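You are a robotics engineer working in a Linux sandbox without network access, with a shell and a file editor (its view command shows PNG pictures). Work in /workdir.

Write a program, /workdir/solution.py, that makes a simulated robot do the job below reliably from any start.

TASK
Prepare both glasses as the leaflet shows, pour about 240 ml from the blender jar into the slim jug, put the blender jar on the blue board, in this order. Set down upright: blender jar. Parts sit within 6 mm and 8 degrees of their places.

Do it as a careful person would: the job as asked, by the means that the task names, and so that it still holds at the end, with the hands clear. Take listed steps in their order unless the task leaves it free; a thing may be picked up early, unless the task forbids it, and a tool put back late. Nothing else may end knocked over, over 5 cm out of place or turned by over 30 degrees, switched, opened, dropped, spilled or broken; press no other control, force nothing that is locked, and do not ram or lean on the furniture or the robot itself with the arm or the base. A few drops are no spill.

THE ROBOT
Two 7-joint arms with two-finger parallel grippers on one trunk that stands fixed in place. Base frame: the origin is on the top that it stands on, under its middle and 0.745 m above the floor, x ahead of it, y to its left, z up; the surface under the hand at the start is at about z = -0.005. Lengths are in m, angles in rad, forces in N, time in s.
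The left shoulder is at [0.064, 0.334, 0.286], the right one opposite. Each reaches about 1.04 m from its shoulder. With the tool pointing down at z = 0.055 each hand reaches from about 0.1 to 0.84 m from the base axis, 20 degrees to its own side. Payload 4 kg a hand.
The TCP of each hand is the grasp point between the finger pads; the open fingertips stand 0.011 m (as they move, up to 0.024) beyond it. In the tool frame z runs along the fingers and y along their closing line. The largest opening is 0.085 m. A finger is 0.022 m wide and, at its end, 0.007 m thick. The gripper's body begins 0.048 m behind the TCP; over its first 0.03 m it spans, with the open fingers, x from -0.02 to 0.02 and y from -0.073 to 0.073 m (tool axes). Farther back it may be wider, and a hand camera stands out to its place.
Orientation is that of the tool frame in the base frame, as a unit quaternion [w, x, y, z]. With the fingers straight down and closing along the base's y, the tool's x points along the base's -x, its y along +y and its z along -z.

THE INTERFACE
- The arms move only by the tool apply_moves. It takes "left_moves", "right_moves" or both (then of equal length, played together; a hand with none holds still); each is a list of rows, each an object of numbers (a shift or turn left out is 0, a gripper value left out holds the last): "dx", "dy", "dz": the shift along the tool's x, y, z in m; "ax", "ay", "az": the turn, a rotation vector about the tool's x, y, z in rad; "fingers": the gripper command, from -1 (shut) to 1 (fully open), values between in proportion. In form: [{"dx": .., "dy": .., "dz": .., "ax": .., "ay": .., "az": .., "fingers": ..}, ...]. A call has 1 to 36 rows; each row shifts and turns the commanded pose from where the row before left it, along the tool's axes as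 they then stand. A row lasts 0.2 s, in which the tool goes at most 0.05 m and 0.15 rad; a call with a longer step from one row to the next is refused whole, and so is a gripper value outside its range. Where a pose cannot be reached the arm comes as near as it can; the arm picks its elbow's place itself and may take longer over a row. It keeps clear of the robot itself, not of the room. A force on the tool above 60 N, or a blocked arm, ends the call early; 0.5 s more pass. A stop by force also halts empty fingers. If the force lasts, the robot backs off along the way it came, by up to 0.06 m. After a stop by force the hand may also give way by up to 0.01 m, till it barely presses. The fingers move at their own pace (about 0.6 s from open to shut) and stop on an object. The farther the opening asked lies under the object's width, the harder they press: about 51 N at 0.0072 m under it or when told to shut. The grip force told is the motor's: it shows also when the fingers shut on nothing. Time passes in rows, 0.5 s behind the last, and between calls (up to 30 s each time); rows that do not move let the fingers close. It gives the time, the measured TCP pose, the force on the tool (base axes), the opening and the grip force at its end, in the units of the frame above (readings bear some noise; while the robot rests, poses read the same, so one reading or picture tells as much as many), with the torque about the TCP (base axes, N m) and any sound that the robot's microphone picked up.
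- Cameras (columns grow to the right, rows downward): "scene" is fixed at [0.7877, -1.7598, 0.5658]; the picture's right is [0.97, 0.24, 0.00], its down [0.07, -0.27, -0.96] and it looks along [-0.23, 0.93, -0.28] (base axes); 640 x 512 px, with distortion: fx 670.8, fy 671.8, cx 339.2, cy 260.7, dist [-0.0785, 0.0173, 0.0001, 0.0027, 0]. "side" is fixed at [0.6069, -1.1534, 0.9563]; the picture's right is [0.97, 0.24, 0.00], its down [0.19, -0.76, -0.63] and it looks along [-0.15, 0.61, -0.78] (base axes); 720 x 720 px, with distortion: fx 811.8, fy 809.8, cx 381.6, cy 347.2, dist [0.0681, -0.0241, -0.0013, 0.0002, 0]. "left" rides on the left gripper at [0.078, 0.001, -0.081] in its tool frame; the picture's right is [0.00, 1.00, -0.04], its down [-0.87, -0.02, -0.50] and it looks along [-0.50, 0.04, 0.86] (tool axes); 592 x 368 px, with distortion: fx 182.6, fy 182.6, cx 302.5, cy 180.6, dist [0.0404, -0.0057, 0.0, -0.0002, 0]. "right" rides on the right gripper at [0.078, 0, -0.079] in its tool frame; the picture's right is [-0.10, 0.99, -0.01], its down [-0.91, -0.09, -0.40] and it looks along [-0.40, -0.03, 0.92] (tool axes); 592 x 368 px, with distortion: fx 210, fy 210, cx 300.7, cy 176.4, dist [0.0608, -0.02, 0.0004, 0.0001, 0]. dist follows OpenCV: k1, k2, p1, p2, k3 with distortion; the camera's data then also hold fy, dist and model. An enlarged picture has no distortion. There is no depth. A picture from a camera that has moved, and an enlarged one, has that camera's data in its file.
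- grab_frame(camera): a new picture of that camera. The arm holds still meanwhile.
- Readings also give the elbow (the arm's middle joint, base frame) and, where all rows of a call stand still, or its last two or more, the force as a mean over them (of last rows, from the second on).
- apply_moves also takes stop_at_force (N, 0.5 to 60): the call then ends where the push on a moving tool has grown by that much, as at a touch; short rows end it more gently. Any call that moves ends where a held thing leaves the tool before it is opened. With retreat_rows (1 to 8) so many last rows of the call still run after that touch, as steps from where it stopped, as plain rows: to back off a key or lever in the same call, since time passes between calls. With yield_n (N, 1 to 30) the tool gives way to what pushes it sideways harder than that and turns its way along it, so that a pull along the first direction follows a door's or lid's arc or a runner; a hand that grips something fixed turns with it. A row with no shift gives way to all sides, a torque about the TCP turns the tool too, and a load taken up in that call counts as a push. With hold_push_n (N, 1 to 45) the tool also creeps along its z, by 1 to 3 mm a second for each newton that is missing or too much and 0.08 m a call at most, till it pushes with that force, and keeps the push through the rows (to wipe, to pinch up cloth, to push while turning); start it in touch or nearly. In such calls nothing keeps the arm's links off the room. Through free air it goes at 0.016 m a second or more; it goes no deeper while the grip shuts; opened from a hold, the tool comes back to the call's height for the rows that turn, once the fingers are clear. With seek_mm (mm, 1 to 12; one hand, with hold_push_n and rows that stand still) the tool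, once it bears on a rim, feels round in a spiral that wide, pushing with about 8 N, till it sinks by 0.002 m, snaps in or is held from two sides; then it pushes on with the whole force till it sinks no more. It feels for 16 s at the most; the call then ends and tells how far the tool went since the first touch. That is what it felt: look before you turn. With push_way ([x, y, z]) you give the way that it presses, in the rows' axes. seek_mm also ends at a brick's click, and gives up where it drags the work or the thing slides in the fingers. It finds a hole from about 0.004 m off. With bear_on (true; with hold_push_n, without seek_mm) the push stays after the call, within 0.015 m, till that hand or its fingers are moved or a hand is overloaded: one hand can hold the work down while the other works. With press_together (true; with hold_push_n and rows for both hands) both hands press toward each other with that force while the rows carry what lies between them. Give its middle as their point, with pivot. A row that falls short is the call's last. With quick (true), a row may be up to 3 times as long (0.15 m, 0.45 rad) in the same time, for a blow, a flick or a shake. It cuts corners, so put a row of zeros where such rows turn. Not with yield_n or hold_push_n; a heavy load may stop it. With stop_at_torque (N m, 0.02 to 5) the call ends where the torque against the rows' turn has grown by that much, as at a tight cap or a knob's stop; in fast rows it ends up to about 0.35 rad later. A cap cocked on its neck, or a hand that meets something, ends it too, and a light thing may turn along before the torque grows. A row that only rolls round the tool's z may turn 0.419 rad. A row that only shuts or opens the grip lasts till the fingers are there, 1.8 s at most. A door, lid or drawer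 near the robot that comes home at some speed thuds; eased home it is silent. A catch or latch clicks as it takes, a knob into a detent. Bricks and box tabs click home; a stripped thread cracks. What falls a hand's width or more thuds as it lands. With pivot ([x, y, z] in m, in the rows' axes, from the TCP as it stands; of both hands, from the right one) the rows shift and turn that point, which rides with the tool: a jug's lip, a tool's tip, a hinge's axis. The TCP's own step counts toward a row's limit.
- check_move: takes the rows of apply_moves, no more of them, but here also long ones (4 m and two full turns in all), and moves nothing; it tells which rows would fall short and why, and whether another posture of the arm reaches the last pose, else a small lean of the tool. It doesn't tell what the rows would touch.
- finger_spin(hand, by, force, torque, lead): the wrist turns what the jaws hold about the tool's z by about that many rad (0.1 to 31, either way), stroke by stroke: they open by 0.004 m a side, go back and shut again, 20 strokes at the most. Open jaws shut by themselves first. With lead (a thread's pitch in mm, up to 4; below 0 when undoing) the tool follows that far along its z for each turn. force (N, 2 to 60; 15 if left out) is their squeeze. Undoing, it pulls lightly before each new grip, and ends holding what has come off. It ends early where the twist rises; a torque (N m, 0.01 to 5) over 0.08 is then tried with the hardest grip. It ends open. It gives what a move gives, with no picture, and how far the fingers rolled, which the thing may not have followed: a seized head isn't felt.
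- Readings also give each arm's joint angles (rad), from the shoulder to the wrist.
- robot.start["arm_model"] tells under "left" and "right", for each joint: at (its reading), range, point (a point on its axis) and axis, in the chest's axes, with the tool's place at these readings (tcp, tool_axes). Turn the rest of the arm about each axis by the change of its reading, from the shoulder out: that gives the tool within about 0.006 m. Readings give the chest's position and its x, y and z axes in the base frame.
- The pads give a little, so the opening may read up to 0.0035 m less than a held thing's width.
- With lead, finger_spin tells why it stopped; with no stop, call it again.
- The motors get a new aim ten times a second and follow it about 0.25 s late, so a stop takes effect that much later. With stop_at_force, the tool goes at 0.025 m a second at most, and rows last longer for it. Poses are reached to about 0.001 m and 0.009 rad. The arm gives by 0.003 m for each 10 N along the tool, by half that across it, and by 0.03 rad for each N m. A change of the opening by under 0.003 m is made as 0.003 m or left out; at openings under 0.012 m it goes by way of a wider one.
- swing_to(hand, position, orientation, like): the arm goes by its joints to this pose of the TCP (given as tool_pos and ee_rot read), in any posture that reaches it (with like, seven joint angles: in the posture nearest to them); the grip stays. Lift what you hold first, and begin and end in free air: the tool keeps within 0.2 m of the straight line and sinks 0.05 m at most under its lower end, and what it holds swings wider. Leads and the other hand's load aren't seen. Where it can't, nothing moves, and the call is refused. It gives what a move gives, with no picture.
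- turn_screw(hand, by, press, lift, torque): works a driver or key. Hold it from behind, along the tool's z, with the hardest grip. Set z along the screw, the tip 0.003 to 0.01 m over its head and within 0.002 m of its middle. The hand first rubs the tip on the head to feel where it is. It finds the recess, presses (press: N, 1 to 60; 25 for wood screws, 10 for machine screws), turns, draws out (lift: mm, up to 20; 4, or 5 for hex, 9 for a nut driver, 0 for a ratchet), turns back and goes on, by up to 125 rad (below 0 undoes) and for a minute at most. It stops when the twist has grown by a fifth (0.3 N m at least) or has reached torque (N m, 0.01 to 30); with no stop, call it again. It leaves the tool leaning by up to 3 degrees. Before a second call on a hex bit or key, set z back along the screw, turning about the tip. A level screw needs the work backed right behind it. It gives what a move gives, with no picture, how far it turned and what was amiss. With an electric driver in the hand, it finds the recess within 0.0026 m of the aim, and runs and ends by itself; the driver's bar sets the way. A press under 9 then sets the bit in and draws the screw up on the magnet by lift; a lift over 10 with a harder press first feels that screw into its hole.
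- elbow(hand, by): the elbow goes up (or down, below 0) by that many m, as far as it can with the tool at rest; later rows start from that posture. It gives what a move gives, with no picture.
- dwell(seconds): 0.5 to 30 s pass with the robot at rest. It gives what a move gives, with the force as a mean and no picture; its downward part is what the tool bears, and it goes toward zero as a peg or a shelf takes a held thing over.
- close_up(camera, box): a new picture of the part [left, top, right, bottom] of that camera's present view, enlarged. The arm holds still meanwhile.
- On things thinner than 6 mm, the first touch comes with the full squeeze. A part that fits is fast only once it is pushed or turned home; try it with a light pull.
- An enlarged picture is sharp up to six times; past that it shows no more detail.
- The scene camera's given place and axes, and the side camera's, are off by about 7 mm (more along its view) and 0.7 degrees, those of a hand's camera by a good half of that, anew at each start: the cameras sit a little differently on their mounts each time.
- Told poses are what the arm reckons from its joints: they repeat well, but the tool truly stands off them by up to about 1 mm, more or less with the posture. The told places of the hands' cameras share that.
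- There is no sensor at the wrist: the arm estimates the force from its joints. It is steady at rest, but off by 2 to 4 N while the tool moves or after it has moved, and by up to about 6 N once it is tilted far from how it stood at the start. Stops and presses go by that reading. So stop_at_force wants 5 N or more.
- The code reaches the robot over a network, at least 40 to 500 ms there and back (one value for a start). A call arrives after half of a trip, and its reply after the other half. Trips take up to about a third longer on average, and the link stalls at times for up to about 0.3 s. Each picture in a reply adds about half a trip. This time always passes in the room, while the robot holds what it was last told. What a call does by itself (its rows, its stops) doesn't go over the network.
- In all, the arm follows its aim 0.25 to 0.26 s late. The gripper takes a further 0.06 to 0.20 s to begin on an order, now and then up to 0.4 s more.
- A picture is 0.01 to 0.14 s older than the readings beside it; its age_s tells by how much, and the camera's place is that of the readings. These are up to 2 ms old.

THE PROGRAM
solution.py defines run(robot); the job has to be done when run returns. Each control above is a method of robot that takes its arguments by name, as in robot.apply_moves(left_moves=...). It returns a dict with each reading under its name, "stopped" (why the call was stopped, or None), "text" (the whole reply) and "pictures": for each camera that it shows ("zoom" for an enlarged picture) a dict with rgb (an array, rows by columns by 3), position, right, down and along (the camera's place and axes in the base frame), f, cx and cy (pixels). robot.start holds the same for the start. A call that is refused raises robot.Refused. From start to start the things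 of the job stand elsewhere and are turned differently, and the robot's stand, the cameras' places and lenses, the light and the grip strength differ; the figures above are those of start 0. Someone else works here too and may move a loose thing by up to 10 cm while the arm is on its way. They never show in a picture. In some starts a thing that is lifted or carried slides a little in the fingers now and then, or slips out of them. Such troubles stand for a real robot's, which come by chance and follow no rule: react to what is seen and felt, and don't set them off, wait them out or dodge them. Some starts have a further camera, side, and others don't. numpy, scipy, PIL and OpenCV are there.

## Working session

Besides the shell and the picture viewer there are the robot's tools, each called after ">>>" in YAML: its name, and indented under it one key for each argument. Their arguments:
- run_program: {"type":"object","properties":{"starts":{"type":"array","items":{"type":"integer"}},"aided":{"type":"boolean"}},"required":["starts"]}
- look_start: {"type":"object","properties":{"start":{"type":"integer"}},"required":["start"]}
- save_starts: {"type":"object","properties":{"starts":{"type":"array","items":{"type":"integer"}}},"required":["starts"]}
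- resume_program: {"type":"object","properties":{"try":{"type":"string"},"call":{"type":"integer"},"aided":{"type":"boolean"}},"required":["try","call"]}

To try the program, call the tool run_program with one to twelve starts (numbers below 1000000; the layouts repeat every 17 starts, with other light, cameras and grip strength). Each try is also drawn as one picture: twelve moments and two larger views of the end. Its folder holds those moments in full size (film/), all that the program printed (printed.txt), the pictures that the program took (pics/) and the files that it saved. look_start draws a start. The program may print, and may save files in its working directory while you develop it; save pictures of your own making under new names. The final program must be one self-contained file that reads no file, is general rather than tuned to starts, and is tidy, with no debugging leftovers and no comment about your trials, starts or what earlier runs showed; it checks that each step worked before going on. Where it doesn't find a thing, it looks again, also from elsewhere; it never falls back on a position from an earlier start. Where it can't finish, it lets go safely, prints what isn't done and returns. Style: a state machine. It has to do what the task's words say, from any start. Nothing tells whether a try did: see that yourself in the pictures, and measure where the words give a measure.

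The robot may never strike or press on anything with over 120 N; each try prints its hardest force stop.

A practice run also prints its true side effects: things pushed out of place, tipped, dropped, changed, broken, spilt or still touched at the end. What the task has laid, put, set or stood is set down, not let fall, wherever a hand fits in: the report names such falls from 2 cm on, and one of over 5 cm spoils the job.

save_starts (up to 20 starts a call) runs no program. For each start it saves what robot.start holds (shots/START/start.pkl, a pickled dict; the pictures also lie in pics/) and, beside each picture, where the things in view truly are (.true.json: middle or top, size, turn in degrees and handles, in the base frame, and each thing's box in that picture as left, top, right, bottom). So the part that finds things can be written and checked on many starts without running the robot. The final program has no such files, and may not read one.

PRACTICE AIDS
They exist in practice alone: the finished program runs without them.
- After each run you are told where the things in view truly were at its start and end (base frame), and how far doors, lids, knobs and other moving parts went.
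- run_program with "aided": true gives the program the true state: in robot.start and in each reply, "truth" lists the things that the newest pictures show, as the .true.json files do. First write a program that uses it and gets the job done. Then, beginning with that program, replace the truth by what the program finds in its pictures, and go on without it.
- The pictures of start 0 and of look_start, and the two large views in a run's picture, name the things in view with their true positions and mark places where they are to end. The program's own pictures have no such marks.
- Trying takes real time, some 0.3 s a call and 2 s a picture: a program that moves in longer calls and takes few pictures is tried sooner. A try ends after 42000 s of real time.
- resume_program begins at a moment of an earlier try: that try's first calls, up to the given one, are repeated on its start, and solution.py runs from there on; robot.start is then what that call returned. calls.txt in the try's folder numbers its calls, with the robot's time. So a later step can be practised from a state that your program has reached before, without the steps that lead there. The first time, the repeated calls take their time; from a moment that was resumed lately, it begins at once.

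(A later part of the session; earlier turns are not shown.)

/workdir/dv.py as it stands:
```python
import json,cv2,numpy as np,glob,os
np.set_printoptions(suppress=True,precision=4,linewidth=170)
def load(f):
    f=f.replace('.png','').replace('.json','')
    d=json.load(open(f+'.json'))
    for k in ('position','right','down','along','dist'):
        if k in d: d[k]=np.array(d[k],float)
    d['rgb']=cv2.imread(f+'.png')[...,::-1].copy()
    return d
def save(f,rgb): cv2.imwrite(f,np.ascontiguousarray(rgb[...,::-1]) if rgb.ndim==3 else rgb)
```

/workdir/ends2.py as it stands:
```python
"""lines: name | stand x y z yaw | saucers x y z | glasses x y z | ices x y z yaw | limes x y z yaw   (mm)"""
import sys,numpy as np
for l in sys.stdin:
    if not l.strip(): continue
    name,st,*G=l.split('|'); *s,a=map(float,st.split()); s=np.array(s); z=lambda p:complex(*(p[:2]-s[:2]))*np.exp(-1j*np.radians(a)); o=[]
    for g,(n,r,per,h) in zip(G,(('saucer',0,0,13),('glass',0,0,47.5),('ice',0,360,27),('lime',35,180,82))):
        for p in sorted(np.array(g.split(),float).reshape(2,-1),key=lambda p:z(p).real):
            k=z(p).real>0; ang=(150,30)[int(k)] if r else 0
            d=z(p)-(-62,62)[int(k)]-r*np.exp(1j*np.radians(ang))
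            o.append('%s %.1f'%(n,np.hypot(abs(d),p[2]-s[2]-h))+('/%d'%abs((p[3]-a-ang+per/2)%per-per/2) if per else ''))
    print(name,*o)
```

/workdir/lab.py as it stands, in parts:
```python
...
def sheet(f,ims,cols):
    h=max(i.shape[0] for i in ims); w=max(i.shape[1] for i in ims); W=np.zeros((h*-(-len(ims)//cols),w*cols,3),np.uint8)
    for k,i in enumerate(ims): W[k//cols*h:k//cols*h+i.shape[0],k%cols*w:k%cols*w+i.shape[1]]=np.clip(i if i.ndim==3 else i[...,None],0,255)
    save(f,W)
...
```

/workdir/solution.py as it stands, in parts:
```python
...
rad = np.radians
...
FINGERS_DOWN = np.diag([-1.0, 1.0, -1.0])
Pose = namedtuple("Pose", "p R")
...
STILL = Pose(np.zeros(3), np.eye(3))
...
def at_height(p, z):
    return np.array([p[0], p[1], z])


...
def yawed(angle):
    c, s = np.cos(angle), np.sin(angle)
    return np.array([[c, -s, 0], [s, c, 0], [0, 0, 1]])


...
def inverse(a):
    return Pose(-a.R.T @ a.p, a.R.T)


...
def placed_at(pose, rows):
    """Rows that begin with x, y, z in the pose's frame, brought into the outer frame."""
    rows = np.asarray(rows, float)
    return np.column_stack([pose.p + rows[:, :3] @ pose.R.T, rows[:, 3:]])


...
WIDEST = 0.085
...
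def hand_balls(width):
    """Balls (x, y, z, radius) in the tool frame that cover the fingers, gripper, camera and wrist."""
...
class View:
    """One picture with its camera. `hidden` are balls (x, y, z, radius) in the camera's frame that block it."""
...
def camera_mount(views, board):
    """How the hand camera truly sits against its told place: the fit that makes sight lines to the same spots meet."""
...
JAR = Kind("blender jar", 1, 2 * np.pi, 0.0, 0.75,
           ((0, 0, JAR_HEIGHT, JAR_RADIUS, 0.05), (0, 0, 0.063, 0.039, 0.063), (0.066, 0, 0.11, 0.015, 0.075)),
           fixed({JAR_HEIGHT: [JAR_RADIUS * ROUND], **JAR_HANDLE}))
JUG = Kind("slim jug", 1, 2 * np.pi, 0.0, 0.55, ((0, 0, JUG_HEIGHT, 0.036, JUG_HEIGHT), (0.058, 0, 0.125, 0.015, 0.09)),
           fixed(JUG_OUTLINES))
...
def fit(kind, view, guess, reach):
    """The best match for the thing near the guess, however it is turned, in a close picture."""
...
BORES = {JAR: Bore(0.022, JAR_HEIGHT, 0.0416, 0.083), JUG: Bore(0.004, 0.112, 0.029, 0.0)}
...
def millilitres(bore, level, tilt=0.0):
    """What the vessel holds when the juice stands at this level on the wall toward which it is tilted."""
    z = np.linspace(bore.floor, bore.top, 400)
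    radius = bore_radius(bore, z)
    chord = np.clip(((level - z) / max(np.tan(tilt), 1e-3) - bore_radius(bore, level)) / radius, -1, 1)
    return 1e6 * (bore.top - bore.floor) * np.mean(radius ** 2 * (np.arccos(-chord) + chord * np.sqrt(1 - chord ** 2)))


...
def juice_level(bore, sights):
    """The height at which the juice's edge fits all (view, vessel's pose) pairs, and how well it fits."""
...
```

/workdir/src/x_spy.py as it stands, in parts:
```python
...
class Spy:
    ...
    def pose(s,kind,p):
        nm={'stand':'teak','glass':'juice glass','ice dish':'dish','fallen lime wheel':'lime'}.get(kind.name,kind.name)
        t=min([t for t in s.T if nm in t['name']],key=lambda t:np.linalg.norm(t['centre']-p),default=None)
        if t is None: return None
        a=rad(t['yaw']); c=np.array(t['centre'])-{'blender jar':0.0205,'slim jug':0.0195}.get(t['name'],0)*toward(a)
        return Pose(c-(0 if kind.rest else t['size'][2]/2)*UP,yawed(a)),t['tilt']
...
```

>>> run_program:
  starts: [320,329,333,336,337,4471,12908,77215,250003,613377,908142]

```text
start 320: the program ran to its end; ended at 592 s after 238 calls; force stops 0; side effects: none; picture: runs/055_start320/film.png
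truly, at the start (base frame, m): teak glass stand middle [0.441, -0.569, 0.017], turned -57.0 degrees; steel glass saucer middle [0.298, -0.586, 0.018], turned -122.0 degrees; juice glass middle [0.382, -0.35, 0.048], turned 58.0 degrees; big ice cube middle [0.38, -0.732, 0.028], turned -107.0 degrees; lime wheel middle [0.231, -0.349, 0.044], turned -141.0 degrees; steel glass saucer middle [0.217, -0.464, 0.018], turned 75.0 degrees; juice glass middle [0.531, -0.746, 0.048], turned 65.0 degrees; big ice cube middle [0.341, -0.694, 0.028], turned 166.0 degrees; lime wheel middle [0.28, -0.309, 0.044], turned -141.0 degrees; blender jar middle [0.666, -0.669, 0.066], turned -132.0 degrees; slim jug middle [0.559, -0.518, 0.077], turned -96.0 degrees; blue board middle [0.427, -0.564, 0.003], turned -51.0 degrees; small steel cup middle [0.256, -0.329, 0.029], turned -51.0 degrees
truly, at the end (base frame, m): teak glass stand middle [0.441, -0.569, 0.017], turned -57.0 degrees; steel glass saucer middle [0.475, -0.622, 0.03], turned -97.0 degrees; juice glass middle [0.407, -0.517, 0.064], turned 38.0 degrees; big ice cube middle [0.472, -0.622, 0.044], turned -59.0 degrees; lime wheel middle [0.405, -0.482, 0.099], turned 93.0 degrees; steel glass saucer middle [0.406, -0.517, 0.03], turned 56.0 degrees; juice glass middle [0.472, -0.621, 0.064], turned 74.0 degrees; big ice cube middle [0.407, -0.516, 0.044], turned -57.0 degrees; lime wheel middle [0.503, -0.637, 0.099], turned 153.0 degrees; blender jar middle [0.407, -0.363, 0.066], turned 100.0 degrees; slim jug middle [0.559, -0.518, 0.077], turned -96.0 degrees; blue board middle [0.427, -0.564, 0.003], turned -51.0 degrees; oval ice dish middle [0.364, -0.708, 0.015], turned 149.0 degrees; small steel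 cup middle [0.256, -0.329, 0.029], turned -51.0 degrees; juice leaflet middle [0.625, -0.312, 0.13], turned -48.0 degrees
truly, parts that move: yellow sweet box right front ear turns from 90 (shut) to 0 (open) degrees: -0 at the start, -0 to -0 on the way, -0 at the end; yellow sweet box inner wall turns from 90 (shut) to 0 (open) degrees: 0 at the start, 0 to 0 on the way, 0 at the end
Done; the jug holds about 240 ml.

start 329: the program ran to its end; ended at 710 s after 281 calls; force stops 0; side effects: none; picture: runs/055_start329/film.png
truly, at the start (base frame, m): teak glass stand middle [0.481, -0.506, 0.011], turned -52.0 degrees; steel glass saucer middle [0.359, -0.56, 0.012], turned 96.0 degrees; juice glass middle [0.386, -0.352, 0.042], turned -92.0 degrees; big ice cube middle [0.415, -0.699, 0.022], turned -8.0 degrees; lime wheel middle [0.259, -0.337, 0.039], turned -137.0 degrees; steel glass saucer middle [0.259, -0.455, 0.012], turned 96.0 degrees; juice glass middle [0.587, -0.722, 0.042], turned -46.0 degrees; big ice cube middle [0.467, -0.681, 0.022], turned 71.0 degrees; lime wheel middle [0.302, -0.296, 0.039], turned -137.0 degrees; blender jar middle [0.699, -0.612, 0.059], turned 56.0 degrees; slim jug middle [0.598, -0.482, 0.071], turned -59.0 degrees; blue board middle [0.468, -0.537, -0.003], turned -47.0 degrees; basket middle [0.437, 0.084, 0.006], turned 135.0 degrees; napkin middle [0.288, -0.066, 0.006], its own corners [[0.306, -0.117, -0.009], [0.213, -0.078, 0.014], [0.232, -0.078, 0.005], [0.381, -0.065, -0.009]], 29% lying open; juice leaflet middle [0.67, -0.265, 0.123], turned -38.0 degrees
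truly, at the end (base frame, m): teak glass stand middle [0.48, -0.507, 0.011], turned -52.0 degrees; steel glass saucer middle [0.517, -0.557, 0.024], turned 75.0 degrees; juice glass middle [0.442, -0.46, 0.058], turned -128.0 degrees; big ice cube middle [0.44, -0.461, 0.038], turned -53.0 degrees; lime wheel middle [0.436, -0.426, 0.093], turned 97.0 degrees; steel glass saucer middle [0.442, -0.459, 0.024], turned 90.0 degrees; juice glass middle [0.516, -0.558, 0.058], turned -79.0 degrees; big ice cube middle [0.517, -0.556, 0.038], turned -54.0 degrees; lime wheel middle [0.548, -0.571, 0.093], turned 158.0 degrees; blender jar middle [0.4, -0.305, 0.059], turned 100.0 degrees; slim jug middle [0.598, -0.482, 0.071], turned -59.0 degrees; blue board middle [0.468, -0.537, -0.003], turned -47.0 degrees; oval ice dish middle [0.442, -0.691, 0.009], turned 19.0 degrees; small steel cup middle [0.28, -0.316, 0.023], turned -47.0 degrees; juice leaflet middle [0.67, -0.265, 0.123], turned -38.0 degrees; basket middle [0.437, 0.084, 0.006], turned 135.0 degrees
truly, parts that move: yellow sweet box right front ear turns from 90 (shut) to 0 (open) degrees: -0 at the start, -0 to -0 on the way, -0 at the end
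fetch: the glass is not where it was
Done; the jug holds about 241 ml.

start 333: the program ran to its end; ended at 931 s after 349 calls; force stops 0; side effects: none; picture: runs/055_start333/film.png
truly, at the start (base frame, m): teak glass stand middle [0.462, -0.615, 0.018], turned -40.0 degrees; steel glass saucer middle [0.292, -0.64, 0.019], turned -112.0 degrees; juice glass middle [0.412, -0.42, 0.049], turned -83.0 degrees; big ice cube middle [0.395, -0.731, 0.029], turned -160.0 degrees; lime wheel middle [0.25, -0.402, 0.045], turned -140.0 degrees; steel glass saucer middle [0.211, -0.545, 0.019], turned -30.0 degrees; juice glass middle [0.573, -0.795, 0.049], turned -66.0 degrees; big ice cube middle [0.386, -0.792, 0.029], turned 95.0 degrees; lime wheel middle [0.297, -0.362, 0.045], turned -140.0 degrees; blender jar middle [0.674, -0.711, 0.067], turned -22.0 degrees; slim jug middle [0.581, -0.565, 0.078], turned -90.0 degrees; blue board middle [0.449, -0.613, 0.004], turned -50.0 degrees; basket middle [0.445, 0.029, 0.013], turned 130.0 degrees; napkin middle [0.284, -0.108, 0.013], its own corners [[0.298, -0.161, -0.002], [0.208, -0.114, 0.021], [0.227, -0.116, 0.012], [0.377, -0.115, -0.002]], 29% lying open; small steel cup middle [0.274, -0.382, 0.03], turned -50.0 degrees
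truly, at the end (base frame, m): teak glass stand middle [0.462, -0.615, 0.018], turned -40.0 degrees; steel glass saucer middle [0.51, -0.656, 0.031], turned -103.0 degrees; juice glass middle [0.416, -0.575, 0.065], turned -122.0 degrees; big ice cube middle [0.414, -0.575, 0.045], turned -43.0 degrees; lime wheel middle [0.405, -0.543, 0.1], turned 110.0 degrees; steel glass saucer middle [0.416, -0.575, 0.031], turned -36.0 degrees; juice glass middle [0.511, -0.656, 0.065], turned -20.0 degrees; big ice cube middle [0.509, -0.656, 0.045], turned -41.0 degrees; lime wheel middle [0.545, -0.661, 0.1], turned -10.0 degrees; blender jar middle [0.427, -0.415, 0.067], turned 100.0 degrees; slim jug middle [0.581, -0.565, 0.078], turned -90.0 degrees; blue board middle [0.449, -0.613, 0.004], turned -50.0 degrees; oval ice dish middle [0.397, -0.768, 0.016], turned -90.0 degrees; small steel cup middle [0.274, -0.381, 0.03], turned -50.0 degrees; juice leaflet middle [0.65, -0.365, 0.131], turned -49.0 degrees; coffee filter leaflet middle [0.261, 0.378, 0.131], turned -50.0 degrees
truly, parts that move: yellow sweet box right front ear turns from 90 (shut) to 0 (open) degrees: -0 at the start, -0 to -0 on the way, -0 at the end; yellow sweet box inner wall turns from 90 (shut) to 0 (open) degrees: 0 at the start, 0 to 0 on the way, 0 at the end
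Done; the jug holds about 239 ml.

start 336: the program ran to its end; ended at 746 s after 306 calls; force stops 0; side effects: none; picture: runs/055_start336/film.png
truly, at the start (base frame, m): teak glass stand middle [0.44, -0.56, 0.015], turned -61.0 degrees; steel glass saucer middle [0.286, -0.611, 0.016], turned -9.0 degrees; juice glass middle [0.38, -0.378, 0.047], turned 97.0 degrees; big ice cube middle [0.393, -0.736, 0.026], turned 23.0 degrees; lime wheel middle [0.231, -0.367, 0.042], turned -143.0 degrees; steel glass saucer middle [0.188, -0.472, 0.016], turned 40.0 degrees; juice glass middle [0.482, -0.778, 0.047], turned 178.0 degrees; big ice cube middle [0.323, -0.757, 0.026], turned 56.0 degrees; lime wheel middle [0.281, -0.33, 0.042], turned -143.0 degrees; blender jar middle [0.641, -0.684, 0.064], turned -21.0 degrees; slim jug middle [0.566, -0.558, 0.075], turned -63.0 degrees; blue board middle [0.418, -0.589, 0.001], turned -53.0 degrees; basket middle [0.45, 0.039, 0.01], turned 128.0 degrees; napkin middle [0.286, -0.093, 0.01], its own corners [[0.298, -0.147, -0.004], [0.21, -0.097, 0.019], [0.229, -0.1, 0.009], [0.379, -0.103, -0.004]], 29% lying open
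truly, at the end (base frame, m): teak glass stand middle [0.44, -0.56, 0.015], turned -61.0 degrees; steel glass saucer middle [0.47, -0.615, 0.028], turned -32.0 degrees; juice glass middle [0.41, -0.505, 0.063], turned 43.0 degrees; big ice cube middle [0.469, -0.617, 0.042], turned -61.0 degrees; lime wheel middle [0.411, -0.47, 0.097], turned 89.0 degrees; steel glass saucer middle [0.41, -0.507, 0.028], turned 3.0 degrees; juice glass middle [0.469, -0.616, 0.063], turned -145.0 degrees; big ice cube middle [0.408, -0.505, 0.042], turned -60.0 degrees; lime wheel middle [0.498, -0.635, 0.097], turned 149.0 degrees; blender jar middle [0.621, -0.686, 0.064], turned -140.0 degrees; slim jug middle [0.566, -0.558, 0.075], turned -63.0 degrees; blue board middle [0.418, -0.589, 0.001], turned -53.0 degrees; oval ice dish middle [0.357, -0.75, 0.013], turned -167.0 degrees; small steel cup middle [0.256, -0.348, 0.027], turned -53.0 degrees; juice leaflet middle [0.681, -0.375, 0.128], turned -51.0 degrees; coffee filter leaflet middle [0.276, 0.393, 0.128], turned -52.0 degrees
truly, parts that move: yellow sweet box right front ear turns from 90 (shut) to 0 (open) degrees: -0 at the start, -0 to -0 on the way, -0 at the end
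Done; the jug holds about 241 ml.

start 337: the program ran to its end; ended at 803 s after 317 calls; force stops 0; side effects: none; picture: runs/055_start337/film.png
truly, at the start (base frame, m): teak glass stand middle [0.441, -0.569, 0.017], turned -57.0 degrees; steel glass saucer middle [0.298, -0.586, 0.018], turned -122.0 degrees; juice glass middle [0.382, -0.35, 0.048], turned 58.0 degrees; big ice cube middle [0.38, -0.732, 0.028], turned -107.0 degrees; lime wheel middle [0.231, -0.349, 0.044], turned -141.0 degrees; steel glass saucer middle [0.217, -0.464, 0.018], turned 75.0 degrees; juice glass middle [0.531, -0.746, 0.048], turned 65.0 degrees; big ice cube middle [0.341, -0.694, 0.028], turned 166.0 degrees; lime wheel middle [0.28, -0.309, 0.044], turned -141.0 degrees; blender jar middle [0.666, -0.669, 0.066], turned -132.0 degrees; slim jug middle [0.559, -0.518, 0.077], turned -96.0 degrees; blue board middle [0.427, -0.564, 0.003], turned -51.0 degrees; napkin middle [0.271, -0.055, 0.012], its own corners [[0.284, -0.108, -0.002], [0.195, -0.06, 0.02], [0.214, -0.062, 0.011], [0.364, -0.064, -0.002]], 29% lying open; small steel cup middle [0.256, -0.329, 0.029], turned -51.0 degrees
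truly, at the end (base frame, m): teak glass stand middle [0.441, -0.57, 0.017], turned -57.0 degrees; steel glass saucer middle [0.476, -0.623, 0.03], turned -103.0 degrees; juice glass middle [0.407, -0.516, 0.064], turned 37.0 degrees; big ice cube middle [0.476, -0.623, 0.044], turned -57.0 degrees; lime wheel middle [0.406, -0.481, 0.099], turned 93.0 degrees; steel glass saucer middle [0.408, -0.517, 0.03], turned 53.0 degrees; juice glass middle [0.474, -0.621, 0.064], turned 28.0 degrees; big ice cube middle [0.407, -0.515, 0.044], turned -57.0 degrees; lime wheel middle [0.505, -0.636, 0.099], turned 153.0 degrees; blender jar middle [0.407, -0.365, 0.066], turned 99.0 degrees; slim jug middle [0.559, -0.518, 0.077], turned -96.0 degrees; blue board middle [0.427, -0.564, 0.003], turned -51.0 degrees; oval ice dish middle [0.364, -0.708, 0.015], turned 149.0 degrees; small steel cup middle [0.256, -0.329, 0.029], turned -51.0 degrees; juice leaflet middle [0.625, -0.312, 0.13], turned -48.0 degrees; napkin middle [0.271, -0.055, 0.012], its own corners [[0.284, -0.108, -0.002], [0.195, -0.06, 0.02], [0.214, -0.062, 0.011], [0.364, -0.064, -0.002]], 29% lying open
truly, parts that move: yellow sweet box right front ear turns from 90 (shut) to 0 (open) degrees: -0 at the start, -0 to -0 on the way, -0 at the end; yellow sweet box inner wall turns from 90 (shut) to 0 (open) degrees: 0 at the start, 0 to 0 on the way, 0 at the end
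place: something is in the way of the glass
place: something is in the way of the glass
Done; the jug holds about 230 ml.

start 4471: the program ran to its end; ended at 705 s after 295 calls; force stops 0; side effects: none; picture: runs/055_start4471/film.png
truly, at the start (base frame, m): teak glass stand middle [0.495, -0.567, 0.015], turned -46.0 degrees; steel glass saucer middle [0.329, -0.613, 0.016], turned 149.0 degrees; juice glass middle [0.403, -0.371, 0.046], turned -48.0 degrees; big ice cube middle [0.431, -0.733, 0.026], turned 97.0 degrees; lime wheel middle [0.266, -0.385, 0.043], turned -136.0 degrees; steel glass saucer middle [0.242, -0.499, 0.016], turned 26.0 degrees; juice glass middle [0.576, -0.788, 0.046], turned -6.0 degrees; big ice cube middle [0.502, -0.741, 0.026], turned 24.0 degrees; lime wheel middle [0.312, -0.34, 0.043], turned -136.0 degrees; blender jar middle [0.702, -0.66, 0.064], turned 172.0 degrees; slim jug middle [0.622, -0.522, 0.075], turned 143.0 degrees; blue board middle [0.481, -0.581, 0.001], turned -46.0 degrees; napkin middle [0.29, -0.076, 0.01], its own corners [[0.307, -0.128, -0.004], [0.215, -0.087, 0.018], [0.233, -0.087, 0.009], [0.383, -0.077, -0.004]], 29% lying open
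truly, at the end (base frame, m): teak glass stand middle [0.495, -0.567, 0.015], turned -46.0 degrees; steel glass saucer middle [0.538, -0.612, 0.028], turned 120.0 degrees; juice glass middle [0.451, -0.521, 0.062], turned -79.0 degrees; big ice cube middle [0.449, -0.521, 0.042], turned -48.0 degrees; lime wheel middle [0.442, -0.488, 0.097], turned 104.0 degrees; steel glass saucer middle [0.452, -0.523, 0.028], turned -51.0 degrees; juice glass middle [0.536, -0.611, 0.062], turned 69.0 degrees; big ice cube middle [0.537, -0.613, 0.042], turned -46.0 degrees; lime wheel middle [0.569, -0.622, 0.097], turned -16.0 degrees; blender jar middle [0.655, -0.685, 0.064], turned -140.0 degrees; slim jug middle [0.622, -0.522, 0.075], turned 143.0 degrees; blue board middle [0.481, -0.581, 0.001], turned -46.0 degrees; oval ice dish middle [0.467, -0.735, 0.013], turned -5.0 degrees; small steel cup middle [0.289, -0.363, 0.027], turned -46.0 degrees; juice leaflet middle [0.642, -0.266, 0.128], turned -38.0 degrees
truly, parts that move: yellow sweet box right front ear turns from 90 (shut) to 0 (open) degrees: -0 at the start, -0 to -0 on the way, -0 at the end
fetch: the saucer is not where it was
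Done; the jug holds about 246 ml.

start 12908: the program ran to its end; ended at 638 s after 246 calls; force stops 0; side effects: none; picture: runs/055_start12908/film.png
truly, at the start (base frame, m): teak glass stand middle [0.465, -0.546, 0.014], turned -48.0 degrees; steel glass saucer middle [0.294, -0.595, 0.015], turned -19.0 degrees; juice glass middle [0.381, -0.36, 0.046], turned 39.0 degrees; big ice cube middle [0.39, -0.742, 0.025], turned -125.0 degrees; lime wheel middle [0.245, -0.355, 0.041], turned -138.0 degrees; steel glass saucer middle [0.234, -0.466, 0.015], turned 167.0 degrees; juice glass middle [0.562, -0.763, 0.046], turned -142.0 degrees; big ice cube middle [0.43, -0.692, 0.025], turned -27.0 degrees; lime wheel middle [0.286, -0.317, 0.041], turned -138.0 degrees; blender jar middle [0.681, -0.66, 0.063], turned -118.0 degrees; slim jug middle [0.594, -0.513, 0.074], turned -179.0 degrees; blue board middle [0.451, -0.56, 0.0], turned -48.0 degrees; basket middle [0.44, 0.071, 0.009], turned 132.0 degrees; napkin middle [0.283, -0.071, 0.009], its own corners [[0.299, -0.124, -0.005], [0.208, -0.08, 0.018], [0.227, -0.081, 0.008], [0.376, -0.075, -0.005]], 29% lying open; small steel cup middle [0.266, -0.336, 0.026], turned -48.0 degrees
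truly, at the end (base frame, m): teak glass stand middle [0.465, -0.547, 0.014], turned -47.0 degrees; steel glass saucer middle [0.507, -0.593, 0.027], turned -50.0 degrees; juice glass middle [0.423, -0.501, 0.062], turned 9.0 degrees; big ice cube middle [0.509, -0.594, 0.041], turned -45.0 degrees; lime wheel middle [0.417, -0.466, 0.096], turned 102.0 degrees; steel glass saucer middle [0.423, -0.501, 0.027], turned 92.0 degrees; juice glass middle [0.507, -0.594, 0.062], turned -97.0 degrees; big ice cube middle [0.422, -0.5, 0.041], turned -48.0 degrees; lime wheel middle [0.54, -0.605, 0.096], turned 163.0 degrees; blender jar middle [0.623, -0.669, 0.063], turned -142.0 degrees; slim jug middle [0.594, -0.513, 0.074], turned -179.0 degrees; blue board middle [0.451, -0.56, 0.0], turned -48.0 degrees; oval ice dish middle [0.411, -0.723, 0.012], turned 60.0 degrees; small steel cup middle [0.266, -0.336, 0.026], turned -48.0 degrees; juice leaflet middle [0.669, -0.331, 0.127], turned -46.0 degrees; napkin middle [0.283, -0.071, 0.009], its own corners [[0.299, -0.124, -0.005], [0.208, -0.08, 0.018], [0.227, -0.081, 0.008], [0.376, -0.075, -0.005]], 29% lying open
truly, parts that move: yellow sweet box right front ear turns from 90 (shut) to 0 (open) degrees: -0 at the start, -0 to -0 on the way, -0 at the end; yellow sweet box inner wall turns from 90 (shut) to 0 (open) degrees: 0 at the start, 0 to 0 on the way, 0 at the end
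Done; the jug holds about 259 ml.

start 77215: the program ran to its end; ended at 772 s after 290 calls; force stops 0; side effects: none; picture: runs/055_start77215/film.png
truly, at the start (base frame, m): teak glass stand middle [0.483, -0.57, 0.01], turned -54.0 degrees; steel glass saucer middle [0.314, -0.577, 0.011], turned 139.0 degrees; juice glass middle [0.387, -0.373, 0.041], turned -11.0 degrees; big ice cube middle [0.445, -0.727, 0.021], turned 89.0 degrees; lime wheel middle [0.248, -0.37, 0.038], turned -138.0 degrees; steel glass saucer middle [0.212, -0.485, 0.011], turned 163.0 degrees; juice glass middle [0.58, -0.766, 0.041], turned 159.0 degrees; big ice cube middle [0.389, -0.722, 0.021], turned -156.0 degrees; lime wheel middle [0.292, -0.331, 0.038], turned -138.0 degrees; blender jar middle [0.685, -0.659, 0.059], turned 82.0 degrees; slim jug middle [0.59, -0.529, 0.07], turned 148.0 degrees; blue board middle [0.453, -0.576, -0.004], turned -48.0 degrees; napkin middle [0.284, -0.069, 0.005], its own corners [[0.299, -0.122, -0.009], [0.209, -0.076, 0.013], [0.227, -0.078, 0.004], [0.377, -0.075, -0.009]], 29% lying open; basket middle [0.443, 0.07, 0.005], turned 131.0 degrees
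truly, at the end (base frame, m): teak glass stand middle [0.483, -0.57, 0.01], turned -54.0 degrees; steel glass saucer middle [0.52, -0.621, 0.023], turned 105.0 degrees; juice glass middle [0.446, -0.522, 0.057], turned -32.0 degrees; big ice cube middle [0.52, -0.621, 0.037], turned -54.0 degrees; lime wheel middle [0.443, -0.487, 0.092], turned 96.0 degrees; steel glass saucer middle [0.446, -0.521, 0.023], turned 68.0 degrees; juice glass middle [0.52, -0.622, 0.057], turned -147.0 degrees; big ice cube middle [0.445, -0.523, 0.037], turned -54.0 degrees; lime wheel middle [0.552, -0.636, 0.092], turned 157.0 degrees; blender jar middle [0.624, -0.688, 0.059], turned -140.0 degrees; slim jug middle [0.59, -0.529, 0.07], turned 148.0 degrees; blue board middle [0.453, -0.576, -0.004], turned -48.0 degrees; oval ice dish middle [0.417, -0.73, 0.008], turned -175.0 degrees; small steel cup middle [0.27, -0.35, 0.022], turned -48.0 degrees; juice leaflet middle [0.691, -0.344, 0.123], turned -47.0 degrees; napkin middle [0.284, -0.069, 0.005], its own corners [[0.299, -0.122, -0.009], [0.209, -0.076, 0.013], [0.227, -0.078, 0.004], [0.377, -0.075, -0.009]], 29% lying open
truly, parts that move: yellow sweet box right front ear turns from 90 (shut) to 0 (open) degrees: -0 at the start, -0 to -0 on the way, -0 at the end
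fetch: the saucer is not where it was
Done; the jug holds about 240 ml.

start 250003: the program ran to its end; ended at 685 s after 269 calls; force stops 0; side effects: none; picture: runs/055_start250003/film.png
truly, at the start (base frame, m): teak glass stand middle [0.483, -0.57, 0.01], turned -54.0 degrees; steel glass saucer middle [0.313, -0.577, 0.011], turned 139.0 degrees; juice glass middle [0.387, -0.373, 0.041], turned -11.0 degrees; big ice cube middle [0.445, -0.728, 0.021], turned 89.0 degrees; lime wheel middle [0.248, -0.37, 0.038], turned -138.0 degrees; steel glass saucer middle [0.212, -0.485, 0.011], turned 163.0 degrees; juice glass middle [0.579, -0.767, 0.041], turned 159.0 degrees; big ice cube middle [0.389, -0.723, 0.021], turned -156.0 degrees; lime wheel middle [0.292, -0.331, 0.038], turned -138.0 degrees; blender jar middle [0.685, -0.66, 0.059], turned 82.0 degrees; slim jug middle [0.59, -0.529, 0.07], turned 148.0 degrees; blue board middle [0.452, -0.577, -0.004], turned -48.0 degrees; basket middle [0.443, 0.07, 0.005], turned 131.0 degrees; napkin middle [0.284, -0.069, 0.005], its own corners [[0.299, -0.122, -0.009], [0.209, -0.076, 0.013], [0.227, -0.078, 0.004], [0.377, -0.075, -0.009]], 29% lying open
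truly, at the end (base frame, m): teak glass stand middle [0.483, -0.57, 0.01], turned -54.0 degrees; steel glass saucer middle [0.521, -0.62, 0.023], turned 103.0 degrees; juice glass middle [0.448, -0.52, 0.057], turned -32.0 degrees; big ice cube middle [0.52, -0.622, 0.037], turned -55.0 degrees; lime wheel middle [0.445, -0.485, 0.092], turned 96.0 degrees; steel glass saucer middle [0.447, -0.521, 0.023], turned 143.0 degrees; juice glass middle [0.521, -0.621, 0.057], turned -148.0 degrees; big ice cube middle [0.447, -0.521, 0.037], turned -54.0 degrees; lime wheel middle [0.552, -0.635, 0.092], turned 156.0 degrees; blender jar middle [0.626, -0.691, 0.059], turned -141.0 degrees; slim jug middle [0.59, -0.529, 0.07], turned 148.0 degrees; blue board middle [0.453, -0.577, -0.004], turned -48.0 degrees; oval ice dish middle [0.417, -0.73, 0.008], turned -175.0 degrees; small steel cup middle [0.27, -0.35, 0.022], turned -48.0 degrees; juice leaflet middle [0.691, -0.344, 0.123], turned -47.0 degrees; napkin middle [0.284, -0.069, 0.005], its own corners [[0.299, -0.122, -0.009], [0.209, -0.076, 0.013], [0.227, -0.078, 0.004], [0.377, -0.075, -0.009]], 29% lying open
truly, parts that move: yellow sweet box right front ear turns from 90 (shut) to 0 (open) degrees: -0 at the start, -0 to -0 on the way, -0 at the end
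Not done: the jug is seen to hold 261 ml instead of 240

start 613377: the program ran to its end; ended at 817 s after 324 calls; force stops 0; side effects: none; picture: runs/055_start613377/film.png
truly, at the start (base frame, m): teak glass stand middle [0.495, -0.567, 0.015], turned -46.0 degrees; steel glass saucer middle [0.329, -0.613, 0.016], turned 149.0 degrees; juice glass middle [0.403, -0.371, 0.046], turned -48.0 degrees; big ice cube middle [0.431, -0.733, 0.026], turned 97.0 degrees; lime wheel middle [0.266, -0.385, 0.043], turned -136.0 degrees; steel glass saucer middle [0.242, -0.499, 0.016], turned 26.0 degrees; juice glass middle [0.576, -0.788, 0.046], turned -6.0 degrees; big ice cube middle [0.502, -0.741, 0.026], turned 24.0 degrees; lime wheel middle [0.312, -0.34, 0.043], turned -136.0 degrees; blender jar middle [0.702, -0.66, 0.064], turned 172.0 degrees; slim jug middle [0.622, -0.522, 0.075], turned 143.0 degrees; blue board middle [0.481, -0.581, 0.001], turned -46.0 degrees; small steel cup middle [0.289, -0.363, 0.027], turned -46.0 degrees
truly, at the end (base frame, m): teak glass stand middle [0.495, -0.566, 0.015], turned -46.0 degrees; steel glass saucer middle [0.538, -0.611, 0.028], turned 104.0 degrees; juice glass middle [0.453, -0.523, 0.062], turned -79.0 degrees; big ice cube middle [0.451, -0.523, 0.042], turned -47.0 degrees; lime wheel middle [0.445, -0.488, 0.097], turned 104.0 degrees; steel glass saucer middle [0.452, -0.522, 0.028], turned 10.0 degrees; juice glass middle [0.537, -0.61, 0.062], turned 13.0 degrees; big ice cube middle [0.536, -0.609, 0.042], turned -47.0 degrees; lime wheel middle [0.569, -0.62, 0.097], turned -16.0 degrees; blender jar middle [0.658, -0.684, 0.064], turned -140.0 degrees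; slim jug middle [0.622, -0.522, 0.075], turned 143.0 degrees; blue board middle [0.481, -0.581, 0.001], turned -46.0 degrees; oval ice dish middle [0.467, -0.735, 0.013], turned -5.0 degrees; small steel cup middle [0.289, -0.363, 0.027], turned -46.0 degrees; juice leaflet middle [0.642, -0.266, 0.128], turned -38.0 degrees
truly, parts that move: yellow sweet box right front ear turns from 90 (shut) to 0 (open) degrees: -0 at the start, -0 to -0 on the way, -0 at the end; yellow sweet box inner wall turns from 90 (shut) to 0 (open) degrees: 0 at the start, 0 to 0 on the way, 0 at the end
fetch: the saucer is not where it was
place: stopped in row 13 (right hand): the held thing left the tool; the commanded pose is now the measured one
Done; the jug holds about 240 ml.

start 908142: the program ran to its end; ended at 656 s after 247 calls; force stops 0; side effects: none; picture: runs/055_start908142/film.png
truly, at the start (base frame, m): teak glass stand middle [0.484, -0.552, 0.013], turned -54.0 degrees; steel glass saucer middle [0.332, -0.58, 0.014], turned 10.0 degrees; juice glass middle [0.374, -0.384, 0.044], turned -137.0 degrees; big ice cube middle [0.403, -0.742, 0.024], turned 143.0 degrees; lime wheel middle [0.246, -0.365, 0.038], turned -136.0 degrees; steel glass saucer middle [0.213, -0.488, 0.014], turned -117.0 degrees; juice glass middle [0.57, -0.729, 0.044], turned 63.0 degrees; big ice cube middle [0.416, -0.691, 0.024], turned -22.0 degrees; lime wheel middle [0.291, -0.322, 0.038], turned -136.0 degrees; blender jar middle [0.705, -0.637, 0.062], turned -149.0 degrees; slim jug middle [0.596, -0.493, 0.073], turned 178.0 degrees; blue board middle [0.461, -0.561, -0.001], turned -46.0 degrees; basket middle [0.431, 0.071, 0.008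], turned 134.0 degrees; napkin middle [0.28, -0.076, 0.008], its own corners [[0.297, -0.128, -0.006], [0.204, -0.086, 0.016], [0.223, -0.087, 0.007], [0.373, -0.077, -0.006]], 29% lying open
truly, at the end (base frame, m): teak glass stand middle [0.484, -0.552, 0.013], turned -54.0 degrees; steel glass saucer middle [0.521, -0.602, 0.026], turned 3.0 degrees; juice glass middle [0.448, -0.502, 0.06], turned -160.0 degrees; big ice cube middle [0.52, -0.603, 0.04], turned -54.0 degrees; lime wheel middle [0.444, -0.467, 0.095], turned 96.0 degrees; steel glass saucer middle [0.448, -0.502, 0.026], turned -151.0 degrees; juice glass middle [0.521, -0.602, 0.06], turned 70.0 degrees; big ice cube middle [0.447, -0.504, 0.04], turned -54.0 degrees; lime wheel middle [0.553, -0.615, 0.095], turned 156.0 degrees; blender jar middle [0.636, -0.665, 0.062], turned -140.0 degrees; slim jug middle [0.596, -0.493, 0.073], turned 178.0 degrees; blue board middle [0.461, -0.561, -0.001], turned -46.0 degrees; oval ice dish middle [0.406, -0.714, 0.011], turned 86.0 degrees; small steel cup middle [0.269, -0.343, 0.024], turned -46.0 degrees; juice leaflet middle [0.685, -0.309, 0.126], turned -37.0 degrees; basket middle [0.431, 0.071, 0.008], turned 134.0 degrees
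truly, parts that move: yellow sweet box right front ear turns from 90 (shut) to 0 (open) degrees: -0 at the start, -0 to -0 on the way, -0 at the end; yellow sweet box inner wall turns from 90 (shut) to 0 (open) degrees: 0 at the start, 0 to 0 on the way, 0 at the end
fetch: the saucer is not where it was
Done; the jug holds about 242 ml.
```

```bash
cd /workdir && cp solution.py tmp/final_055.py && python ends2.py <<'E'
320|441 -569 17 -57|475 -622 30 406 -517 30|407 -517 64 472 -621 64|472 -622 44 -59 407 -516 44 -57|405 -482 99 93 503 -637 99 153
329|480 -507 11 -52|517 -557 24 442 -459 24|442 -460 58 516 -558 58|440 -461 38 -53 517 -556 38 -54|436 -426 93 97 548 -571 93 158
333|462 -615 18 -40|510 -656 31 416 -575 31|416 -575 65 511 -656 65|414 -575 45 -43 509 -656 45 -41|405 -543 100 110 545 -661 100 -10
336|440 -560 15 -61|470 -615 28 410 -507 28|410 -505 63 469 -616 63|469 -617 42 -61 408 -505 42 -60|411 -470 97 89 498 -635 97 149
337|441 -570 17 -57|476 -623 30 408 -517 30|407 -516 64 474 -621 64|476 -623 44 -57 407 -515 44 -57|406 -481 99 93 505 -636 99 153
4471|495 -567 15 -46|538 -612 28 452 -523 28|451 -521 62 536 -611 62|449 -521 42 -48 537 -613 42 -46|442 -488 97 104 569 -622 97 -16
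12908|465 -547 14 -47.5|507 -593 27 423 -501 27|423 -501 62 507 -594 62|509 -594 41 -45 422 -500 41 -48|417 -466 96 102 540 -605 96 163
77215|483 -570 10 -54|520 -621 23 446 -521 23|446 -522 57 520 -622 57|520 -621 37 -54 445 -523 37 -54|443 -487 92 96 552 -636 92 157
250003|483 -570 10 -54|521 -620 23 447 -521 23|448 -520 57 521 -621 57|520 -622 37 -55 447 -521 37 -54|445 -485 92 96 552 -635 92 156
613377|495 -566 15 -46|538 -611 28 452 -522 28|453 -523 62 537 -610 62|451 -523 42 -47 536 -609 42 -47|445 -488 97 104 569 -620 97 -16
908142|484 -552 13 -54|521 -602 26 448 -502 26|448 -502 60 521 -602 60|520 -603 40 -54 447 -504 40 -54|444 -467 95 96 553 -615 95 156
E
cat > t73.py <<'E'
from lab import *
ZL={(310+i)%17:z for i,z in enumerate((-2,0,-3,1,2,-1,4,6,3,1,3,-4,4,1,-4,-1,-2))}
ims=[]
for r in sys.argv[1:]:
    s=int(r.split('start')[1])
    F=sorted(glob.glob(r+'/pics/*.png'),key=lambda f:int(f.split('/')[-1].split('_')[0])); F=[f for f in F if '/000_' not in f and 'scene' not in f]
    v0=View(load(r+'/pics/000_right.png')); place=Pose(np.array([0.078,0,-0.079]),FINGERS_DOWN.T@v0.told.R)
    b=hand_balls(WIDEST)+(0,0,0,0.004); hid=placed_at(inverse(place),b[b[:,2]>-0.085]); z=ZL[s%17]/1000+0.0062
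    mount=camera_mount([View(load(f),STILL,hid) for f in F[1:9]],Pose(np.array([0.46,-0.57,z]),yawed(rad(-47))))
    V=lambda i:View(load(F[i]),mount)
    H=[load(f)['position'][2]-z if 'zoom' in f else 0 for f in F]
    slant=[abs(h-0.31)<0.006 for h in H]; groups=[i for i in range(1,len(F)) if slant[i] and not slant[i-1]]
    o=[]
    for kind,i in zip((JAR,JAR,JUG),(groups[0],groups[-2],groups[-1])):
        a=V(i-1); pose=fit(kind,a,Pose(at_height(a.pose.p,z),np.eye(3)),0.02).pose; S=[]
        while i<len(F) and slant[i]: v=V(i); S.append((v,fit(kind,v,pose,0.006).pose)); i+=1
        lv,sc=juice_level(BORES[kind],S); o.append((millilitres(BORES[kind],lv),lv*1e3,sc,len(S)))
        ims.append(cv2.resize(S[0][0].rgb,(300,200),interpolation=cv2.INTER_AREA))
    print(s,' | '.join('%.0f ml (%.1f, %.2f, %d)'%x for x in o),'left jar %.0f'%(o[0][0]-o[1][0]),flush=True)
sheet('tmp/pick.png',ims[:12],6)
E
timeout 570 python t73.py runs/055_start{250003,12908,337,320,329,333,336,4471,77215,613377,908142} runs/053_start31[5-9]
```

```text
320 saucer 1.2 saucer 1.0 glass 0.6 glass 2.8 ice 1.0/0 ice 2.9/2 lime 0.4/0 lime 3.0/0
329 saucer 0.9 saucer 1.6 glass 1.9 glass 3.1 ice 3.4/1 ice 1.2/2 lime 2.7/1 lime 3.3/0
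333 saucer 1.5 saucer 1.3 glass 1.6 glass 2.0 ice 0.5/3 ice 1.2/1 lime 2.6/0 lime 1.0/0
336 saucer 1.2 saucer 0.8 glass 0.9 glass 2.1 ice 2.1/1 ice 3.0/0 lime 0.9/0 lime 3.4/0
337 saucer 1.3 saucer 1.6 glass 2.1 glass 1.4 ice 3.0/0 ice 1.6/0 lime 2.1/0 lime 2.1/0
4471 saucer 0.6 saucer 0.4 glass 1.8 glass 2.2 ice 3.2/2 ice 1.8/0 lime 1.5/0 lime 2.8/0
12908 saucer 0.3 saucer 0.3 glass 0.6 glass 1.4 ice 1.7/0 ice 2.5/2 lime 1.8/0 lime 1.8/0
77215 saucer 1.3 saucer 1.0 glass 2.3 glass 2.0 ice 3.5/0 ice 1.0/0 lime 2.0/0 lime 1.7/1
250003 saucer 1.2 saucer 1.6 glass 1.5 glass 1.8 ice 1.2/0 ice 1.9/1 lime 2.1/0 lime 0.8/0
613377 saucer 0.6 saucer 0.4 glass 2.0 glass 1.3 ice 1.9/1 ice 2.6/1 lime 1.6/0 lime 2.7/0
908142 saucer 0.5 saucer 0.6 glass 0.7 glass 0.8 ice 2.2/0 ice 1.0/0 lime 0.1/0 lime 1.5/0
250003 290 ml (90.0, 1.86, 2) | 30 ml (29.8, 1.95, 2) | 261 ml (102.9, 2.14, 2) left jar 261
12908 290 ml (90.0, 1.10, 3) | 32 ml (30.7, 2.21, 2) | 259 ml (102.2, 1.80, 2) left jar 258
337 290 ml (90.0, 1.75, 2) | 62 ml (38.4, 1.66, 2) | 230 ml (91.4, 2.28, 2) left jar 228
320 289 ml (89.7, 1.63, 2) | 52 ml (35.7, 1.51, 2) | 240 ml (94.8, 1.78, 2) left jar 237
329 290 ml (90.0, 1.59, 2) | 50 ml (35.1, 1.46, 2) | 240 ml (95.0, 2.02, 2) left jar 241
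333 288 ml (89.4, 1.29, 2) | 53 ml (36.0, 1.62, 2) | 238 ml (94.2, 1.93, 2) left jar 235
336 289 ml (89.6, 1.73, 2) | 51 ml (35.5, 1.88, 2) | 240 ml (95.1, 1.49, 2) left jar 238
4471 292 ml (90.3, 1.61, 2) | 48 ml (34.6, 1.57, 2) | 247 ml (97.5, 2.00, 2) left jar 244
77215 285 ml (89.1, 1.07, 2) | 56 ml (36.8, 1.29, 2) | 240 ml (94.8, 1.46, 2) left jar 230
613377 289 ml (89.6, 1.37, 2) | 50 ml (35.3, 1.76, 2) | 240 ml (95.0, 1.57, 2) left jar 238
908142 289 ml (89.7, 1.70, 2) | 50 ml (35.1, 1.80, 2) | 242 ml (95.6, 1.97, 2) left jar 239
315 290 ml (90.0, 1.47, 2) | 55 ml (36.6, 1.37, 2) | 239 ml (94.5, 1.53, 2) left jar 235
316 289 ml (89.6, 1.55, 2) | 48 ml (34.7, 1.37, 2) | 245 ml (96.8, 1.79, 2) left jar 241
317 287 ml (89.3, 2.15, 2) | 44 ml (33.8, 2.04, 2) | 246 ml (97.3, 2.28, 2) left jar 242
318 287 ml (89.2, 1.86, 2) | 46 ml (34.3, 1.88, 2) | 245 ml (96.7, 2.05, 2) left jar 240
319 290 ml (89.9, 1.97, 2) | 43 ml (33.5, 1.50, 2) | 250 ml (98.6, 1.48, 2) left jar 247
```

>>> save_starts:
  starts: [329,333,336,337,4471,12908,77215,250003,613377,908142,310,311,312,313,314,315,316,317,318,319]

```text
shots/329: start.pkl, pics/000_scene.true.json, pics/000_right.true.json, pics/000_left.true.json, pics/000_side.true.json
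shots/333: start.pkl, pics/000_scene.true.json, pics/000_right.true.json, pics/000_left.true.json, pics/000_side.true.json
shots/336: start.pkl, pics/000_scene.true.json, pics/000_right.true.json, pics/000_left.true.json, pics/000_side.true.json
shots/337: start.pkl, pics/000_scene.true.json, pics/000_right.true.json, pics/000_left.true.json, pics/000_side.true.json
shots/4471: start.pkl, pics/000_scene.true.json, pics/000_right.true.json, pics/000_left.true.json, pics/000_side.true.json
shots/12908: start.pkl, pics/000_scene.true.json, pics/000_right.true.json, pics/000_left.true.json, pics/000_side.true.json
shots/77215: start.pkl, pics/000_scene.true.json, pics/000_right.true.json, pics/000_left.true.json, pics/000_side.true.json
shots/250003: start.pkl, pics/000_scene.true.json, pics/000_right.true.json, pics/000_left.true.json, pics/000_side.true.json
shots/613377: start.pkl, pics/000_scene.true.json, pics/000_right.true.json, pics/000_left.true.json, pics/000_side.true.json
shots/908142: start.pkl, pics/000_scene.true.json, pics/000_right.true.json, pics/000_left.true.json, pics/000_side.true.json
shots/310: start.pkl, pics/000_scene.true.json, pics/000_right.true.json, pics/000_left.true.json, pics/000_side.true.json
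shots/311: start.pkl, pics/000_scene.true.json, pics/000_right.true.json, pics/000_left.true.json, pics/000_side.true.json
shots/312: start.pkl, pics/000_scene.true.json, pics/000_right.true.json, pics/000_left.true.json, pics/000_side.true.json
shots/313: start.pkl, pics/000_scene.true.json, pics/000_right.true.json, pics/000_left.true.json, pics/000_side.true.json
shots/314: start.pkl, pics/000_scene.true.json, pics/000_right.true.json, pics/000_left.true.json, pics/000_side.true.json
shots/315: start.pkl, pics/000_scene.true.json, pics/000_right.true.json, pics/000_left.true.json, pics/000_side.true.json
shots/316: start.pkl, pics/000_scene.true.json, pics/000_right.true.json, pics/000_left.true.json, pics/000_side.true.json
shots/317: start.pkl, pics/000_scene.true.json, pics/000_right.true.json, pics/000_left.true.json, pics/000_side.true.json
shots/318: start.pkl, pics/000_scene.true.json, pics/000_right.true.json, pics/000_left.true.json, pics/000_side.true.json
shots/319: start.pkl, pics/000_scene.true.json, pics/000_right.true.json, pics/000_left.true.json, pics/000_side.true.json
```

>>> save_starts:
  starts: [320,321,322,323,324,325,326,300,302,303,304,305,306,307,308,309]

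```text
shots/320: start.pkl, pics/000_scene.true.json, pics/000_right.true.json, pics/000_left.true.json, pics/000_side.true.json
shots/321: start.pkl, pics/000_scene.true.json, pics/000_right.true.json, pics/000_left.true.json, pics/000_side.true.json
shots/322: start.pkl, pics/000_scene.true.json, pics/000_right.true.json, pics/000_left.true.json, pics/000_side.true.json
shots/323: start.pkl, pics/000_scene.true.json, pics/000_right.true.json, pics/000_left.true.json, pics/000_side.true.json
shots/324: start.pkl, pics/000_scene.true.json, pics/000_right.true.json, pics/000_left.true.json, pics/000_side.true.json
shots/325: start.pkl, pics/000_scene.true.json, pics/000_right.true.json, pics/000_left.true.json, pics/000_side.true.json
shots/326: start.pkl, pics/000_scene.true.json, pics/000_right.true.json, pics/000_left.true.json, pics/000_side.true.json
shots/300: start.pkl, pics/000_scene.true.json, pics/000_right.true.json, pics/000_left.true.json, pics/000_side.true.json
shots/302: start.pkl, pics/000_scene.true.json, pics/000_right.true.json, pics/000_left.true.json, pics/000_side.true.json
shots/303: start.pkl, pics/000_scene.true.json, pics/000_right.true.json, pics/000_left.true.json, pics/000_side.true.json
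shots/304: start.pkl, pics/000_scene.true.json, pics/000_right.true.json, pics/000_left.true.json, pics/000_side.true.json
shots/305: start.pkl, pics/000_scene.true.json, pics/000_right.true.json, pics/000_left.true.json, pics/000_side.true.json
shots/306: start.pkl, pics/000_scene.true.json, pics/000_right.true.json, pics/000_left.true.json, pics/000_side.true.json
shots/307: start.pkl, pics/000_scene.true.json, pics/000_right.true.json, pics/000_left.true.json, pics/000_side.true.json
shots/308: start.pkl, pics/000_scene.true.json, pics/000_right.true.json, pics/000_left.true.json, pics/000_side.true.json
shots/309: start.pkl, pics/000_scene.true.json, pics/000_right.true.json, pics/000_left.true.json, pics/000_side.true.json
```

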